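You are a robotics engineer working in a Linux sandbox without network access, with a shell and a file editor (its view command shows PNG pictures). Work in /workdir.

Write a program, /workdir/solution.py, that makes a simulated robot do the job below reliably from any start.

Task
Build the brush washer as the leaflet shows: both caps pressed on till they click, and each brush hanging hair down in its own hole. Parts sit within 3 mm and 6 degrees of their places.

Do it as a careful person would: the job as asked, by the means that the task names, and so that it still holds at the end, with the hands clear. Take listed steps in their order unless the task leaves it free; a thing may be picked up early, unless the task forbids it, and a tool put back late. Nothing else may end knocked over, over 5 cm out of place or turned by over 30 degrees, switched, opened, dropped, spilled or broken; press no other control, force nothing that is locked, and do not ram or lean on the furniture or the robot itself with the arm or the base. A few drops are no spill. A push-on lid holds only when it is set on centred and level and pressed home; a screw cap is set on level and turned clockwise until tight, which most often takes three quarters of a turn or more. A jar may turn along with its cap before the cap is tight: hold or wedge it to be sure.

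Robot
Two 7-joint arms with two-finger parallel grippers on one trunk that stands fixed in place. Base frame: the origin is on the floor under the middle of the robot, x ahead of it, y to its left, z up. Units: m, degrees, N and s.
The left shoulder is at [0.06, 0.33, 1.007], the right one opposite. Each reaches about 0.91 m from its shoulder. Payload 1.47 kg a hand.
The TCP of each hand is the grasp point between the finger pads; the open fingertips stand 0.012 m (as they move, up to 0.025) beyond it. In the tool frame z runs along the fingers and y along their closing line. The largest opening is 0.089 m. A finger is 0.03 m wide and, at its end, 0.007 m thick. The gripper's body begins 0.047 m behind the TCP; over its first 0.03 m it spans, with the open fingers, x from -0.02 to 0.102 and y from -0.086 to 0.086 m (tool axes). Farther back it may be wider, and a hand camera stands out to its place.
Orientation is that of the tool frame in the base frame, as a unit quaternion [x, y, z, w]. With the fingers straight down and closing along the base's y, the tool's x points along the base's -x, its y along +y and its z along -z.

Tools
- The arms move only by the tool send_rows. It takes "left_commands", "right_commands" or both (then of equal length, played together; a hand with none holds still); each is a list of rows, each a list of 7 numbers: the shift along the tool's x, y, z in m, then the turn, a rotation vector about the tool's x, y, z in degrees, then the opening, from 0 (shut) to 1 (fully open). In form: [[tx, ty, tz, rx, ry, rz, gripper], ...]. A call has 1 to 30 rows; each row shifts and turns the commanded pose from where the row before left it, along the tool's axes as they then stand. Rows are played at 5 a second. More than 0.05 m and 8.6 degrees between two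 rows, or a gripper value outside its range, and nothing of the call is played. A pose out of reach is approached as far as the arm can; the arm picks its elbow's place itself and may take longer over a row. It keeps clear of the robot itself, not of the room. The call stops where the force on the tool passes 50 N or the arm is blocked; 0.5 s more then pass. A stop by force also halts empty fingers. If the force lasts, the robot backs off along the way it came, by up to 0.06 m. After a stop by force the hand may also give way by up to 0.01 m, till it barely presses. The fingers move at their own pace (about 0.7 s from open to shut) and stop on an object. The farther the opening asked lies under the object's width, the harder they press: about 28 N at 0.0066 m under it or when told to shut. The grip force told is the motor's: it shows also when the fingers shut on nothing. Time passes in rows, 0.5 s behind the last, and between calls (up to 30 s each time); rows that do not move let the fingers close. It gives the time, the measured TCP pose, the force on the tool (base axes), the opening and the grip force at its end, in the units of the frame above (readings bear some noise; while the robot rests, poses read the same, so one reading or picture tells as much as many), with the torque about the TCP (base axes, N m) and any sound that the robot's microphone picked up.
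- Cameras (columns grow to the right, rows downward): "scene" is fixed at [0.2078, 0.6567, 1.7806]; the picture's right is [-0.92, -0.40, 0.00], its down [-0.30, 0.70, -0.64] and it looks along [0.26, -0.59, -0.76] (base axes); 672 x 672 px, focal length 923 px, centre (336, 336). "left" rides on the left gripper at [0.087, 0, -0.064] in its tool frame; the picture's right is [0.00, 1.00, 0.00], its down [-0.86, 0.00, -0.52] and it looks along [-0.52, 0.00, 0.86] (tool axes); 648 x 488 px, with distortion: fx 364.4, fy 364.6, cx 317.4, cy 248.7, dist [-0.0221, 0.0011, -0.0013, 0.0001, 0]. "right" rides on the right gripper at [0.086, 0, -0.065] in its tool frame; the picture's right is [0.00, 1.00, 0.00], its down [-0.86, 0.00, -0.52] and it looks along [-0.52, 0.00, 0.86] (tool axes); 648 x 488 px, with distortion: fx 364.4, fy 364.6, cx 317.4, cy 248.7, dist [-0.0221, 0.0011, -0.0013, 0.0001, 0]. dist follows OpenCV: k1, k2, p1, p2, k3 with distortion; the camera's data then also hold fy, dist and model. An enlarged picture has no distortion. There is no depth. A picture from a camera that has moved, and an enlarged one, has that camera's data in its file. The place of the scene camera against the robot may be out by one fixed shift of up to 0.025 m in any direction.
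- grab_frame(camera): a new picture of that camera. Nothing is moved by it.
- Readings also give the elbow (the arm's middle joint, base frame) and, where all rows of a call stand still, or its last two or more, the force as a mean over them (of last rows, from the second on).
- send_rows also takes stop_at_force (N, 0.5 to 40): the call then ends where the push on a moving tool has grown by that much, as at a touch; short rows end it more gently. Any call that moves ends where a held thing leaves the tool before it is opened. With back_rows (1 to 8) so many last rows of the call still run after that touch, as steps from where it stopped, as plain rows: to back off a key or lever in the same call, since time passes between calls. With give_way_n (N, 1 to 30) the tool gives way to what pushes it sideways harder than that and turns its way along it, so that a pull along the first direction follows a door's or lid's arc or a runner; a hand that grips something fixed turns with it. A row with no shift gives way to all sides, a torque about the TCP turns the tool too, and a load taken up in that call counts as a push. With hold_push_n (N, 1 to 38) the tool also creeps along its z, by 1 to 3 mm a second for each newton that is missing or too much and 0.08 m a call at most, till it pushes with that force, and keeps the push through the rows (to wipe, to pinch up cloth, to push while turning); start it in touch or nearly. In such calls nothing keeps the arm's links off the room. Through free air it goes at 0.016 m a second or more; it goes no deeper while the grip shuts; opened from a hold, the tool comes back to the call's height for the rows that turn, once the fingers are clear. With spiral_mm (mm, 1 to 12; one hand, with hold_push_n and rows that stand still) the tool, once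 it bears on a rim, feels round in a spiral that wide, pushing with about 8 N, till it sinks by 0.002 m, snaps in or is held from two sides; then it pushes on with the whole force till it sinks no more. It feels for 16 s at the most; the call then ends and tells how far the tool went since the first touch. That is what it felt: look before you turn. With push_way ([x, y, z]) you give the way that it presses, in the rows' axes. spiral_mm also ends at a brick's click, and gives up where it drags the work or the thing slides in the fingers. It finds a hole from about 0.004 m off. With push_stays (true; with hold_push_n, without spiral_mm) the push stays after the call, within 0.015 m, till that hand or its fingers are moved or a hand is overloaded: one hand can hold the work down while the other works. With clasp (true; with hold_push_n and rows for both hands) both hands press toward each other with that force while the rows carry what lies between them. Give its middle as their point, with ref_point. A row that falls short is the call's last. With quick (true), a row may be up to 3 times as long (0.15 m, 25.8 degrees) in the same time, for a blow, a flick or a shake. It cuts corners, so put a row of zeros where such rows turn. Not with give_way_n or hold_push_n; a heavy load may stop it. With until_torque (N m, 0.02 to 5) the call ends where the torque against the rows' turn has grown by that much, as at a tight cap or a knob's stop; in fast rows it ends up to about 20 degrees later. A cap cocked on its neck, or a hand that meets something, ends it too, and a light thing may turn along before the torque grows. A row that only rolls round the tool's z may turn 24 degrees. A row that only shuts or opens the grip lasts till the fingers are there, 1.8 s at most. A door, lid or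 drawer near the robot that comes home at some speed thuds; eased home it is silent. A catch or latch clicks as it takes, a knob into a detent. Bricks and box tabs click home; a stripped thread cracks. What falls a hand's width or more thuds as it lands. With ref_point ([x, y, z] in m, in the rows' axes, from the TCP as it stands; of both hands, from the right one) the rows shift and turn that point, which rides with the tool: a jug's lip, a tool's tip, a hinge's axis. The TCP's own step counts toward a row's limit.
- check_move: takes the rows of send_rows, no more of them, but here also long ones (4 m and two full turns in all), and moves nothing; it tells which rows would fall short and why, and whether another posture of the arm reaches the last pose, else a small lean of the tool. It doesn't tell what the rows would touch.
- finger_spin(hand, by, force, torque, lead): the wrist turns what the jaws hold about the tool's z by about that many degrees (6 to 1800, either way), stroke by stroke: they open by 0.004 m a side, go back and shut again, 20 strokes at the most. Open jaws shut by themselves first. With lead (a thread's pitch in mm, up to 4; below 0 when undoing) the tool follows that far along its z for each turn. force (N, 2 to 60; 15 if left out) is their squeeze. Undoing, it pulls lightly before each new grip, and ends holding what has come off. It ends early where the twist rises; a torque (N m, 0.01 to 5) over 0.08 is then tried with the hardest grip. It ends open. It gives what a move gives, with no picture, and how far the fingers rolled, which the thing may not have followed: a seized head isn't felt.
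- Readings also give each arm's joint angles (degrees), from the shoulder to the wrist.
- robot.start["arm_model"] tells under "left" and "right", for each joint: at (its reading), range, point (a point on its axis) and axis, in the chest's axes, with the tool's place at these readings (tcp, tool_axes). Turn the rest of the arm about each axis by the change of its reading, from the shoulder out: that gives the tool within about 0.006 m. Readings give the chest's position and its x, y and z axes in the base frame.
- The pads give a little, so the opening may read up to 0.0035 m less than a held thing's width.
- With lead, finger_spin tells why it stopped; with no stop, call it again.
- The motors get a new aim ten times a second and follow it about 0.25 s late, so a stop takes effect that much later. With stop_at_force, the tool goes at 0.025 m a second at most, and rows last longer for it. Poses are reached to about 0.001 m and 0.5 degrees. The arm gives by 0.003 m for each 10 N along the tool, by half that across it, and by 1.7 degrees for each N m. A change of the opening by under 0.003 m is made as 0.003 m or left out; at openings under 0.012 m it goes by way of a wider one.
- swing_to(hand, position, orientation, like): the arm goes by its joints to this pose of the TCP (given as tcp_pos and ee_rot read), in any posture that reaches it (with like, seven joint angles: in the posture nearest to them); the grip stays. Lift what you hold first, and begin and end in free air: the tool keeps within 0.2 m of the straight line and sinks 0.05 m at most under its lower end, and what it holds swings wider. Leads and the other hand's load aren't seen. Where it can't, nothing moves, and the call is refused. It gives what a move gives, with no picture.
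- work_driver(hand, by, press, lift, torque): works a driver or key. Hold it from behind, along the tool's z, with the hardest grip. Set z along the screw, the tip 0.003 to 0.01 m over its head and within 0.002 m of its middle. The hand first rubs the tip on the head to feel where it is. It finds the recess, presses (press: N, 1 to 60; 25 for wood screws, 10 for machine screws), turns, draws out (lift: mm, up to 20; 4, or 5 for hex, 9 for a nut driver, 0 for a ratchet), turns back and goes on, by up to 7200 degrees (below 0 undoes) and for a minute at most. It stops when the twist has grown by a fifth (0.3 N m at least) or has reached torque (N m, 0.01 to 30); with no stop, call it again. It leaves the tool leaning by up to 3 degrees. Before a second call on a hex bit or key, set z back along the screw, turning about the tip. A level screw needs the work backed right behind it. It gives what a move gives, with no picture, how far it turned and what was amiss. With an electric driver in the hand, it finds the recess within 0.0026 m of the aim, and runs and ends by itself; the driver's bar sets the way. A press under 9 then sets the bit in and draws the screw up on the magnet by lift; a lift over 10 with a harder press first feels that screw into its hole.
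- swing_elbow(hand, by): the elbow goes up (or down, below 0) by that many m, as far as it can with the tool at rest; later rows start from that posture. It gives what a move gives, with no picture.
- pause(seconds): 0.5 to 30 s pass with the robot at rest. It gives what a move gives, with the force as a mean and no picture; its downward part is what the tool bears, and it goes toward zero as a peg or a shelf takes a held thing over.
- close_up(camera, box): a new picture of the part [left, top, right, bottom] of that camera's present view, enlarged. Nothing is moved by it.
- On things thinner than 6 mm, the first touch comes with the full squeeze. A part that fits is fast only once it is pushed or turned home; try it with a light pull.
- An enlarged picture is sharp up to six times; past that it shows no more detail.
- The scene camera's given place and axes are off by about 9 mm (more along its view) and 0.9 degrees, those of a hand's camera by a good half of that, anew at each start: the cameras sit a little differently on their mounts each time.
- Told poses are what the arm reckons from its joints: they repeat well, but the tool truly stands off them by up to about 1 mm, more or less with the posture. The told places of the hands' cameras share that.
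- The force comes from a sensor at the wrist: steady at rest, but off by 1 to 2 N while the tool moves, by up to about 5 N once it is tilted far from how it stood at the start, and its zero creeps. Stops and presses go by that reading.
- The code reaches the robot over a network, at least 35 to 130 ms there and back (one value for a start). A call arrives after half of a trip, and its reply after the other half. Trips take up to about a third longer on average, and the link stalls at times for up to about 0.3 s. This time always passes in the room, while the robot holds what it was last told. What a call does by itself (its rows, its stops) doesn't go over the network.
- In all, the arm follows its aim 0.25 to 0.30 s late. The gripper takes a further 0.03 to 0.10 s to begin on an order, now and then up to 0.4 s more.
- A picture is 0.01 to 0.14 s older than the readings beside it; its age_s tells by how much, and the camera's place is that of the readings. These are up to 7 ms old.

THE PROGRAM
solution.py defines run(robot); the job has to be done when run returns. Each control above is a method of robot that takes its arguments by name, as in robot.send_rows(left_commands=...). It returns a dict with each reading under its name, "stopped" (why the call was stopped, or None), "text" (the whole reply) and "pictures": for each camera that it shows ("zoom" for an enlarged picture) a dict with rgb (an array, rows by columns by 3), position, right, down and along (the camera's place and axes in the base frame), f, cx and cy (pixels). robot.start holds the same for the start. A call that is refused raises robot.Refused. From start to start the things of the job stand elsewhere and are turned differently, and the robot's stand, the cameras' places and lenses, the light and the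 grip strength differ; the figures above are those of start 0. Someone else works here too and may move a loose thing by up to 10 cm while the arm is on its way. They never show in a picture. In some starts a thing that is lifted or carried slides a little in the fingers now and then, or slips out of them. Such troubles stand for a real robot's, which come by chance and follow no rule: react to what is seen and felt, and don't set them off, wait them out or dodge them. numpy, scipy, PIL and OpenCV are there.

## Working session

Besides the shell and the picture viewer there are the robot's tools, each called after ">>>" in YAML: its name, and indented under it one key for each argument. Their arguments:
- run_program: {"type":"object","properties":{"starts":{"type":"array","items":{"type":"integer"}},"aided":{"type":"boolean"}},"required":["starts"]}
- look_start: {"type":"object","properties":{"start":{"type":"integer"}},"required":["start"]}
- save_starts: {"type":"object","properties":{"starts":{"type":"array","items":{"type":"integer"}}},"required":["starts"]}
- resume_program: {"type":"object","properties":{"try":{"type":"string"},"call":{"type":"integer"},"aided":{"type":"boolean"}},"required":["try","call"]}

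Start 0 reads:
clock: 0.0
left_tcp_pos: [0.4531, 0.6644, 1.0398]
left_ee_rot: [0.0, 1.0, 0.0, 0.0]
left_force: [0.0, 0.0, 0.0]
left_wrist_torque: [0.0, 0.0, 0.0]
left_grip_width: 0.0888
left_finger_force: 0.1
left_joint angles: [-27.5, 7.4, -13.9, 96.2, 1.8, 76.5, 138.3]
left_elbow: [0.1329, 0.3821, 1.2909]
right_tcp_pos: [0.3401, -0.6163, 1.0933]
right_ee_rot: [0.001, 1.0, 0.0, 0.0]
right_force: [0.0, 0.0, 0.0]
right_wrist_torque: [0.0, 0.0, 0.0]
right_grip_width: 0.0888
right_finger_force: 0.1
right_joint angles: [-26.1, -15.6, -16.5, 111.6, -4.4, 83.4, 138.6]
right_elbow: [0.026, -0.33, 1.3029]
chest position: [-0.0, -0.0, 1.0069]
chest axes: [[1.0, -0.0002, 0.0], [0.0002, 1.0, 0.0], [0.0, 0.0, 1.0]]
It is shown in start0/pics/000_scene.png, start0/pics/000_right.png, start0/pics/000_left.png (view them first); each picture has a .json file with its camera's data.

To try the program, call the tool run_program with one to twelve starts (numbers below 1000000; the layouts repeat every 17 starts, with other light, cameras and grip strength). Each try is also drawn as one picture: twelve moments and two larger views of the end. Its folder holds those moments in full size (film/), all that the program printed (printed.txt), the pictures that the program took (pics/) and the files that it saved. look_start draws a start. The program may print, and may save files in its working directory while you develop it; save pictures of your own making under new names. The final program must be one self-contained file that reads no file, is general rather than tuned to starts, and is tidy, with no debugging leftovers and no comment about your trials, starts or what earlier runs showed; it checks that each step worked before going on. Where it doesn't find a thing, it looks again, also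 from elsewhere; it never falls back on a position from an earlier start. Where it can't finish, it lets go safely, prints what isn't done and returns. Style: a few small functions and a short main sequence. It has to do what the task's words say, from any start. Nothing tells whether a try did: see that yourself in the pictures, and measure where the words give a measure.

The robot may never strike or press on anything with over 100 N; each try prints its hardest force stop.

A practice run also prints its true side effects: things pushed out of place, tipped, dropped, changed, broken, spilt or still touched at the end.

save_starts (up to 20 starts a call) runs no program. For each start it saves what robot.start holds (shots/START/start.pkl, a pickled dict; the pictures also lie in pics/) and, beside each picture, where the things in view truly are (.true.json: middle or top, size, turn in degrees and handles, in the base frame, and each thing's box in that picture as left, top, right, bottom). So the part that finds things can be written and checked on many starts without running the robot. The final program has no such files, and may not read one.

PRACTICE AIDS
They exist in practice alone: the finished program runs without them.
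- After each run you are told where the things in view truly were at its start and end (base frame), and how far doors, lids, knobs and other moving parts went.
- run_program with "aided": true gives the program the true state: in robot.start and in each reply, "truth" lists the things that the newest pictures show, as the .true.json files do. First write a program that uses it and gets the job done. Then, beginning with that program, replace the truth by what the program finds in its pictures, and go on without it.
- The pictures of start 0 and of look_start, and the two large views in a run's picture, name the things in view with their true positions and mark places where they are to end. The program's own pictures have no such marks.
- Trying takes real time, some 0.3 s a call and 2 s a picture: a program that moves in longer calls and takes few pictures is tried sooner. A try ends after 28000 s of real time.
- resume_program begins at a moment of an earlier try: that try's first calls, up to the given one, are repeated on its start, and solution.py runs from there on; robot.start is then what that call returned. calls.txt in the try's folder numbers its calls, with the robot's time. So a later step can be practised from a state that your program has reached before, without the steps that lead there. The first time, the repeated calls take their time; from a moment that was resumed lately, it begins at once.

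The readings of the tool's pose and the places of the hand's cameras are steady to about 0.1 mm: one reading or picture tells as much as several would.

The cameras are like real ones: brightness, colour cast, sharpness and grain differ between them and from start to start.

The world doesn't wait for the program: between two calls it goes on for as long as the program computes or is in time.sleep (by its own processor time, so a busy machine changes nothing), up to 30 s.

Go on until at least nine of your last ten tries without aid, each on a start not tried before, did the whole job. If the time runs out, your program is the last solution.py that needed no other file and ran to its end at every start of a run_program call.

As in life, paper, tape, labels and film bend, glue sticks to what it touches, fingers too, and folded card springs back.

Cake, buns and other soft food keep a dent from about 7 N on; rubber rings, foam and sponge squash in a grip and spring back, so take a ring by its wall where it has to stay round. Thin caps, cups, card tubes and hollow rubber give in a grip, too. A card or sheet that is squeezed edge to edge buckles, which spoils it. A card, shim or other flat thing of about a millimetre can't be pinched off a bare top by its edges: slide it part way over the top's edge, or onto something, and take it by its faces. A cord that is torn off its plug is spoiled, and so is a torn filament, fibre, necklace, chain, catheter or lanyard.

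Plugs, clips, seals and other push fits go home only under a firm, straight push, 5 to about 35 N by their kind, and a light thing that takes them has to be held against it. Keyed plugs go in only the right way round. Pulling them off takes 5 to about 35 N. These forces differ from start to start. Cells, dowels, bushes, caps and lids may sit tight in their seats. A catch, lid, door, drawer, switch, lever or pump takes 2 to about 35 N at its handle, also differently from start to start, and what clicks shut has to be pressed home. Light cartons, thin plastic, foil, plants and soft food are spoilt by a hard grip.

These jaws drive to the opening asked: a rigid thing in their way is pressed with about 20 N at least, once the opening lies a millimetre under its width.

```bash
cd /workdir; ls -laR . | head -50; cat start0/pics/*.json; nproc; free -g; python3 -V; pip list 2>/dev/null
```

```text
.:
total 16
drwxr-xr-x  4 agent agent 4096 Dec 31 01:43 .
drwxr-xr-x 22 root  root  4096 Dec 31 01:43 ..
drwxr-xr-x  2 agent agent 4096 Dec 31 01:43 pics
drwxr-xr-x  3 agent agent 4096 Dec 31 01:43 start0

./pics:
total 8
drwxr-xr-x 2 agent agent 4096 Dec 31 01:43 .
drwxr-xr-x 4 agent agent 4096 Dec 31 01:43 ..

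./start0:
total 12
drwxr-xr-x 3 agent agent 4096 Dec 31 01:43 .
drwxr-xr-x 4 agent agent 4096 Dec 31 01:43 ..
drwxr-xr-x 2 agent agent 4096 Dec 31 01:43 pics

./start0/pics:
total 1528
drwxr-xr-x 2 agent agent   4096 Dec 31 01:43 .
drwxr-xr-x 3 agent agent   4096 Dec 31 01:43 ..
-rw-r--r-- 1 agent agent    273 Jan  1  1970 000_left.json
-rw-r--r-- 1 agent agent 337221 Jan  1  1970 000_left.png
-rw-r--r-- 1 agent agent    274 Jan  1  1970 000_right.json
-rw-r--r-- 1 agent agent 458180 Jan  1  1970 000_right.png
-rw-r--r-- 1 agent agent    199 Jan  1  1970 000_scene.json
-rw-r--r-- 1 agent agent 743372 Jan  1  1970 000_scene.png
{"position": [0.3661, 0.6646, 1.1047], "right": [0.0003, 1.0, 0.0013], "down": [0.8556, -0.0009, 0.5176], "along": [0.5176, 0.001, -0.8556], "f": 364.4, "cx": 317.4, "cy": 248.7, "fy": 364.6, "dist": [-0.0221, 0.0011, -0.0013, 0.0001, 0], "model": "radial", "age_s": 0.042}{"position": [0.254, -0.6158, 1.1573], "right": [0.0028, 1.0, 0.0014], "down": [0.8559, -0.003, 0.5173], "along": [0.5173, -0.0003, -0.8559], "f": 364.4, "cx": 317.4, "cy": 248.7, "fy": 364.6, "dist": [-0.0221, 0.0011, -0.0013, 0.0001, 0], "model": "radial", "age_s": 0.035}{"position": [0.2078, 0.6567, 1.7806], "right": [-0.9176, -0.3975, 0.0], "down": [-0.3041, 0.7018, -0.6442], "along": [0.2561, -0.5911, -0.7648], "f": 923.2, "cx": 336.0, "cy": 336.0, "age_s": 0.083}2
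               total        used        free      shared  buff/cache   available
Mem:               3           0           3           0           0           3
Swap:              0           0           0
Python 3.13.15
```

View /workdir/start0/pics/000_scene.png

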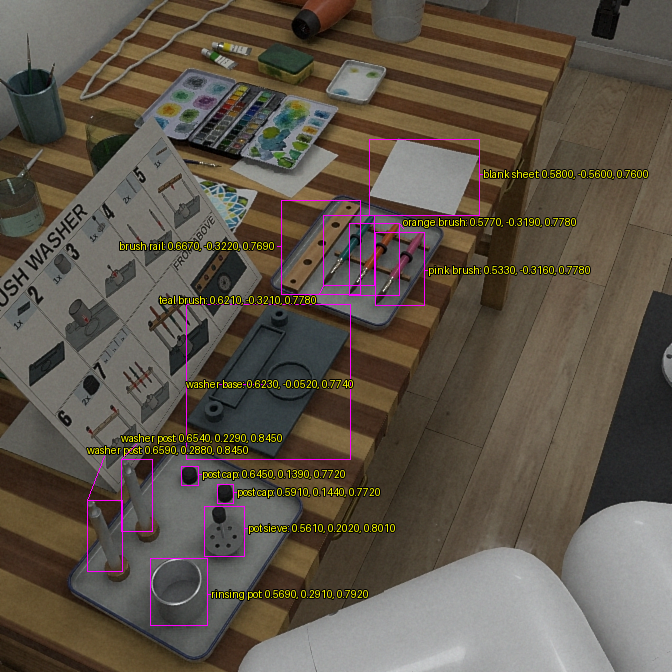

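View /workdir/start0/pics/000_left.png

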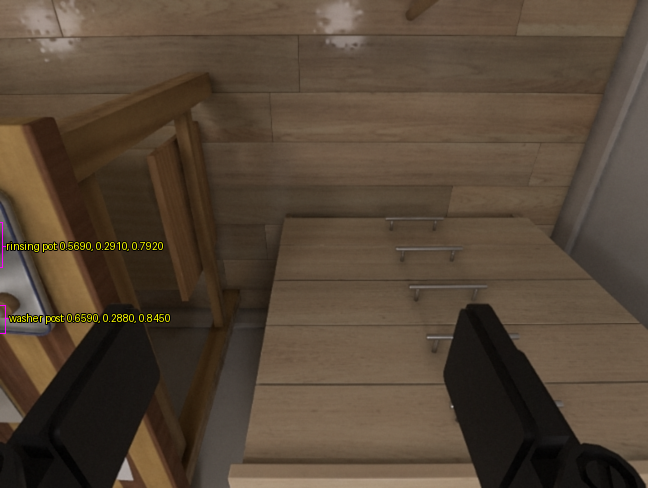

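View /workdir/start0/pics/000_right.png

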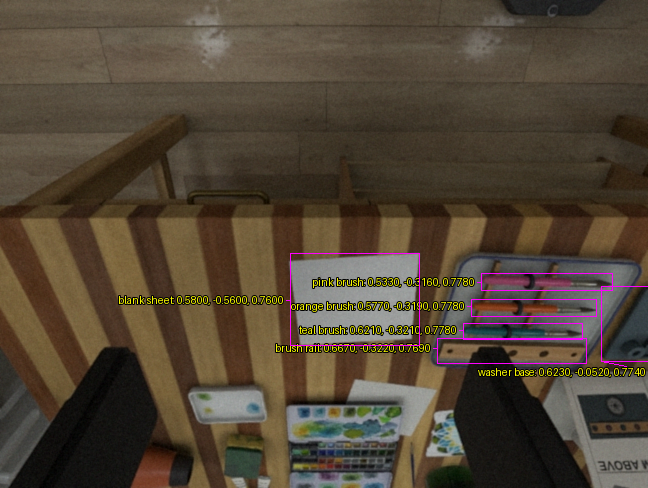

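>>> save_starts:
  starts: [0,1,2,3,4,5,6,7,8,9,10,11,12,13,14,15,16]

```text
shots/0: start.pkl, pics/000_scene.true.json, pics/000_right.true.json, pics/000_left.true.json
shots/1: start.pkl, pics/000_scene.true.json, pics/000_right.true.json, pics/000_left.true.json
shots/2: start.pkl, pics/000_scene.true.json, pics/000_right.true.json, pics/000_left.true.json
shots/3: start.pkl, pics/000_scene.true.json, pics/000_right.true.json, pics/000_left.true.json
shots/4: start.pkl, pics/000_scene.true.json, pics/000_right.true.json, pics/000_left.true.json
shots/5: start.pkl, pics/000_scene.true.json, pics/000_right.true.json, pics/000_left.true.json
shots/6: start.pkl, pics/000_scene.true.json, pics/000_right.true.json, pics/000_left.true.json
shots/7: start.pkl, pics/000_scene.true.json, pics/000_right.true.json, pics/000_left.true.json
shots/8: start.pkl, pics/000_scene.true.json, pics/000_right.true.json, pics/000_left.true.json
shots/9: start.pkl, pics/000_scene.true.json, pics/000_right.true.json, pics/000_left.true.json
shots/10: start.pkl, pics/000_scene.true.json, pics/000_right.true.json, pics/000_left.true.json
shots/11: start.pkl, pics/000_scene.true.json, pics/000_right.true.json, pics/000_left.true.json
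shots/12: start.pkl, pics/000_scene.true.json, pics/000_right.true.json, pics/000_left.true.json
shots/13: start.pkl, pics/000_scene.true.json, pics/000_right.true.json, pics/000_left.true.json
shots/14: start.pkl, pics/000_scene.true.json, pics/000_right.true.json, pics/000_left.true.json
shots/15: start.pkl, pics/000_scene.true.json, pics/000_right.true.json, pics/000_left.true.json
shots/16: start.pkl, pics/000_scene.true.json, pics/000_right.true.json, pics/000_left.true.json
```

```bash
cd /workdir; ls -R shots/0; cat shots/0/pics/000_scene.true.json; python3 -c "
import pickle
d=pickle.load(open('shots/0/start.pkl','rb'))
for k,v in d.items():
    if k=='pictures':
        for c,p in v.items(): print(c,{a:(b if a!='rgb' else b.shape) for a,b in p.items()})
    else: print(k,repr(v))
"; python3 -c "
import cv2,scipy,numpy,PIL;print(cv2.__version__,scipy.__version__,numpy.__version__,PIL.__version__)"; python3 -c "import matplotlib; print(matplotlib.__version__)"; python3 -c "import sklearn"; python3 -c "import skimage"; which gcc g++ cc
```

```text
shots/0:
pics
start.pkl

shots/0/pics:
000_left.json
000_left.png
000_left.true.json
000_right.json
000_right.png
000_right.true.json
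000_scene.json
000_scene.png
000_scene.true.json
{"time_s": 0.0, "things": [{"name": "washer base", "centre": [0.623, -0.052, 0.774], "size": [0.24, 0.136, 0.028], "yaw": -91.0, "tilt": 0, "foot_top_z": [0.76, 0.788], "box": [186, 304, 350, 459]}, {"name": "rinsing pot", "centre": [0.569, 0.291, 0.792], "size": [0.058, 0.058, 0.056], "yaw": -95.0, "tilt": 0, "foot_top_z": [0.764, 0.82], "box": [150, 558, 207, 625]}, {"name": "pot sieve", "centre": [0.561, 0.202, 0.801], "size": [0.049, 0.048, 0.074], "yaw": -95.0, "tilt": 0, "foot_top_z": [0.764, 0.838], "box": [204, 506, 244, 556]}, {"name": "washer post", "centre": [0.659, 0.288, 0.845], "size": [0.014, 0.014, 0.159], "yaw": -95.0, "tilt": 0, "foot_top_z": [0.766, 0.925], "box": [87, 500, 122, 571]}, {"name": "washer post", "centre": [0.654, 0.229, 0.845], "size": [0.014, 0.014, 0.159], "yaw": -95.0, "tilt": 0, "foot_top_z": [0.766, 0.925], "box": [121, 459, 152, 531]}, {"name": "brush rail", "centre": [0.667, -0.322, 0.769], "size": [0.216, 0.03, 0.01], "yaw": -93.0, "tilt": 0, "foot_top_z": [0.764, 0.774], "box": [281, 200, 360, 294]}, {"name": "orange brush", "centre": [0.577, -0.319, 0.778], "size": [0.021, 0.02, 0.174], "yaw": -3.0, "tilt": 90, "foot_top_z": [0.767, 0.789], "box": [349, 223, 399, 295]}, {"name": "teal brush", "centre": [0.621, -0.321, 0.778], "size": [0.021, 0.02, 0.174], "yaw": -3.0, "tilt": 90, "foot_top_z": [0.767, 0.789], "box": [323, 215, 374, 285]}, {"name": "pink brush", "centre": [0.533, -0.316, 0.778], "size": [0.021, 0.02, 0.174], "yaw": -3.0, "tilt": 90, "foot_top_z": [0.767, 0.789], "box": [375, 232, 424, 305]}, {"name": "post cap", "centre": [0.645, 0.139, 0.772], "size": [0.02, 0.02, 0.016], "yaw": -95.0, "tilt": 0, "foot_top_z": [0.764, 0.78], "box": [181, 466, 198, 485]}, {"name":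 "post cap", "centre": [0.591, 0.144, 0.772], "size": [0.02, 0.02, 0.016], "yaw": -95.0, "tilt": 0, "foot_top_z": [0.764, 0.78], "box": [217, 484, 233, 503]}, {"name": "blank sheet", "centre": [0.58, -0.56, 0.76], "corners": [[0.66, -0.637, 0.761], [0.649, -0.473, 0.761], [0.499, -0.483, 0.761], [0.511, -0.648, 0.761]], "top_z": 0.761, "own_corners": [[0.499, -0.483, 0.761], [0.511, -0.648, 0.761], [0.66, -0.637, 0.761], [0.649, -0.473, 0.761]], "lies_open": 1.0, "box": [369, 139, 479, 215]}]}stopped None
text 'clock: 0.0\nleft_tcp_pos: [0.4531, 0.6644, 1.0398]\nleft_ee_rot: [0.0, 1.0, 0.0, 0.0]\nleft_force: [0.0, 0.0, 0.0]\nleft_wrist_torque: [0.0, 0.0, 0.0]\nleft_grip_width: 0.0888\nleft_finger_force: 0.1\nleft_joint angles: [-27.5, 7.4, -13.9, 96.2, 1.8, 76.5, 138.3]\nleft_elbow: [0.1329, 0.3821, 1.2909]\nright_tcp_pos: [0.3401, -0.6163, 1.0933]\nright_ee_rot: [0.001, 1.0, 0.0, 0.0]\nright_force: [0.0, 0.0, 0.0]\nright_wrist_torque: [0.0, 0.0, 0.0]\nright_grip_width: 0.0888\nright_finger_force: 0.1\nright_joint angles: [-26.1, -15.6, -16.5, 111.6, -4.4, 83.4, 138.6]\nright_elbow: [0.026, -0.33, 1.3029]\nchest position: [-0.0, -0.0, 1.0069]\nchest axes: [[1.0, -0.0002, 0.0], [0.0002, 1.0, 0.0], [0.0, 0.0, 1.0]]'
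clock 0.0
left_tcp_pos [0.4531, 0.6644, 1.0398]
left_ee_rot [0.0, 1.0, 0.0, 0.0]
left_force [0.0, 0.0, 0.0]
left_wrist_torque [0.0, 0.0, 0.0]
left_grip_width 0.0888
left_finger_force 0.1
left_joint angles [-27.5, 7.4, -13.9, 96.2, 1.8, 76.5, 138.3]
left_elbow [0.1329, 0.3821, 1.2909]
right_tcp_pos [0.3401, -0.6163, 1.0933]
right_ee_rot [0.001, 1.0, 0.0, 0.0]
right_force [0.0, 0.0, 0.0]
right_wrist_torque [0.0, 0.0, 0.0]
right_grip_width 0.0888
right_finger_force 0.1
right_joint angles [-26.1, -15.6, -16.5, 111.6, -4.4, 83.4, 138.6]
right_elbow [0.026, -0.33, 1.3029]
chest position [-0.0, -0.0, 1.0069]
chest axes [[1.0, -0.0002, 0.0], [0.0002, 1.0, 0.0], [0.0, 0.0, 1.0]]
scene {'position': array([0.2078, 0.6567, 1.7806]), 'right': array([-0.9176, -0.3975,  0.    ]), 'down': array([-0.3041,  0.7018, -0.6442]), 'along': array([ 0.2561, -0.5911, -0.7648]), 'f': 923.2, 'cx': 336.0, 'cy': 336.0, 'age_s': 0.083, 'rgb': (672, 672, 3)}
right {'position': array([ 0.254 , -0.6158,  1.1573]), 'right': array([0.0028, 1.    , 0.0014]), 'down': array([ 0.8559, -0.003 ,  0.5173]), 'along': array([ 5.173e-01, -3.000e-04, -8.559e-01]), 'f': 364.4, 'cx': 317.4, 'cy': 248.7, 'fy': 364.6, 'dist': array([-0.0221,  0.0011, -0.0013,  0.0001,  0.    ]), 'model': 'radial', 'age_s': 0.035, 'rgb': (488, 648, 3)}
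left {'position': array([0.3661, 0.6646, 1.1047]), 'right': array([3.0e-04, 1.0e+00, 1.3e-03]), 'down': array([ 0.8556, -0.0009,  0.5176]), 'along': array([ 0.5176,  0.001 , -0.8556]), 'f': 364.4, 'cx': 317.4, 'cy': 248.7, 'fy': 364.6, 'dist': array([-0.0221,  0.0011, -0.0013,  0.0001,  0.    ]), 'model': 'radial', 'age_s': 0.042, 'rgb': (488, 648, 3)}
arm_model {'left': {'at': [-27.49, 7.43, -13.94, 96.25, 1.82, 76.5, 138.3], 'range': [[-175.0, 175.0], [-116.0, 118.0], [-175.0, 175.0], [-3.0, 181.0], [-175.0, 175.0], [-95.0, 178.0], [-175.0, 175.0]], 'point': [[0.06, 0.33, 0.0], [0.06, 0.33, 0.0], [0.0936, 0.3475, 0.2905], [0.1326, 0.382, 0.284], [0.3962, 0.6139, 0.2796], [0.3962, 0.6139, 0.2796], [0.453, 0.6646, 0.1827]], 'axis': [[0.0, 0.0, -1.0], [-0.4616, 0.8871, 0.0], [-0.1147, -0.0597, -0.9916], [-0.6599, 0.7508, 0.0311], [-0.7257, -0.6475, 0.2326], [-0.6657, 0.7462, 0.0002], [-0.0005, -0.0007, 1.0]], 'slides': [False, False, False, False, False, False, False], 'tcp': [0.4531, 0.6647, 0.0329], 'tool_axes': [[-1.0, -0.0006, -0.0005], [-0.0006, 1.0, 0.0007], [0.0005, 0.0007, -1.0]]}, 'right': {'at': [-26.12, -15.61, -16.51, 111.61, -4.38, 83.44, 138.56], 'range': [[-175.0, 175.0], [-116.0, 118.0], [-175.0, 175.0], [-3.0, 181.0], [-175.0, 175.0], [-95.0, 178.0], [-175.0, 175.0]], 'point': [[0.06, -0.33, 0.0], [0.06, -0.33, 0.0], [-0.0108, -0.2953, 0.2822], [0.0262, -0.33, 0.2957], [0.2835, -0.566, 0.3332], [0.2835, -0.566, 0.3332], [0.3404, -0.6163, 0.2361]], 'axis': [[0.0, 0.0, 1.0], [0.4402, 0.8979, 0.0], [-0.2416, 0.1185, 0.9631], [0.6678, 0.7404, 0.0765], [0.7435, -0.6588, -0.1148], [0.6632, 0.7484, 0.0006], [-0.0001, 0.0009, -1.0]], 'slides': [False, False, False, False, False, False, False], 'tcp': [0.3404, -0.6162, 0.0863], 'tool_axes': [[-1.0, 0.0019, 0.0001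], [0.0019, 1.0, 0.0009], [-0.0001, 0.0009, -1.0]]}}
4.12.0 1.16.1 2.3.5 12.3.0Traceback (most recent call last):
  File "<string>", line 1, in <module>
    import matplotlib; print(matplotlib.__version__)
    ^^^^^^^^^^^^^^^^^
ModuleNotFoundError: No module named 'matplotlib'
Traceback (most recent call last):
  File "<string>", line 1, in <module>
    import sklearn
ModuleNotFoundError: No module named 'sklearn'
Traceback (most recent call last):
  File "<string>", line 1, in <module>
    import skimage
ModuleNotFoundError: No module named 'skimage'
which: no gcc in (/usr/local/sbin:/usr/local/bin:/usr/sbin:/usr/bin:/sbin:/bin)
which: no g++ in (/usr/local/sbin:/usr/local/bin:/usr/sbin:/usr/bin:/sbin:/bin)
which: no cc in (/usr/local/sbin:/usr/local/bin:/usr/sbin:/usr/bin:/sbin:/bin)
```

```bash
cd /workdir; mkdir -p dev out; python3 -c "
from PIL import Image
import pickle
for g,rng in enumerate([range(0,6),range(6,12),range(12,17)]):
    W=Image.new('RGB',(672*3,672*2))
    for k,i in enumerate(rng):
        d=pickle.load(open(f'shots/{i}/start.pkl','rb'))
        W.paste(Image.fromarray(d['pictures']['scene']['rgb']),(672*(k%3),672*(k//3)))
    W.save(f'out/m{g}.png')
"
```

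```text
(no output)
```

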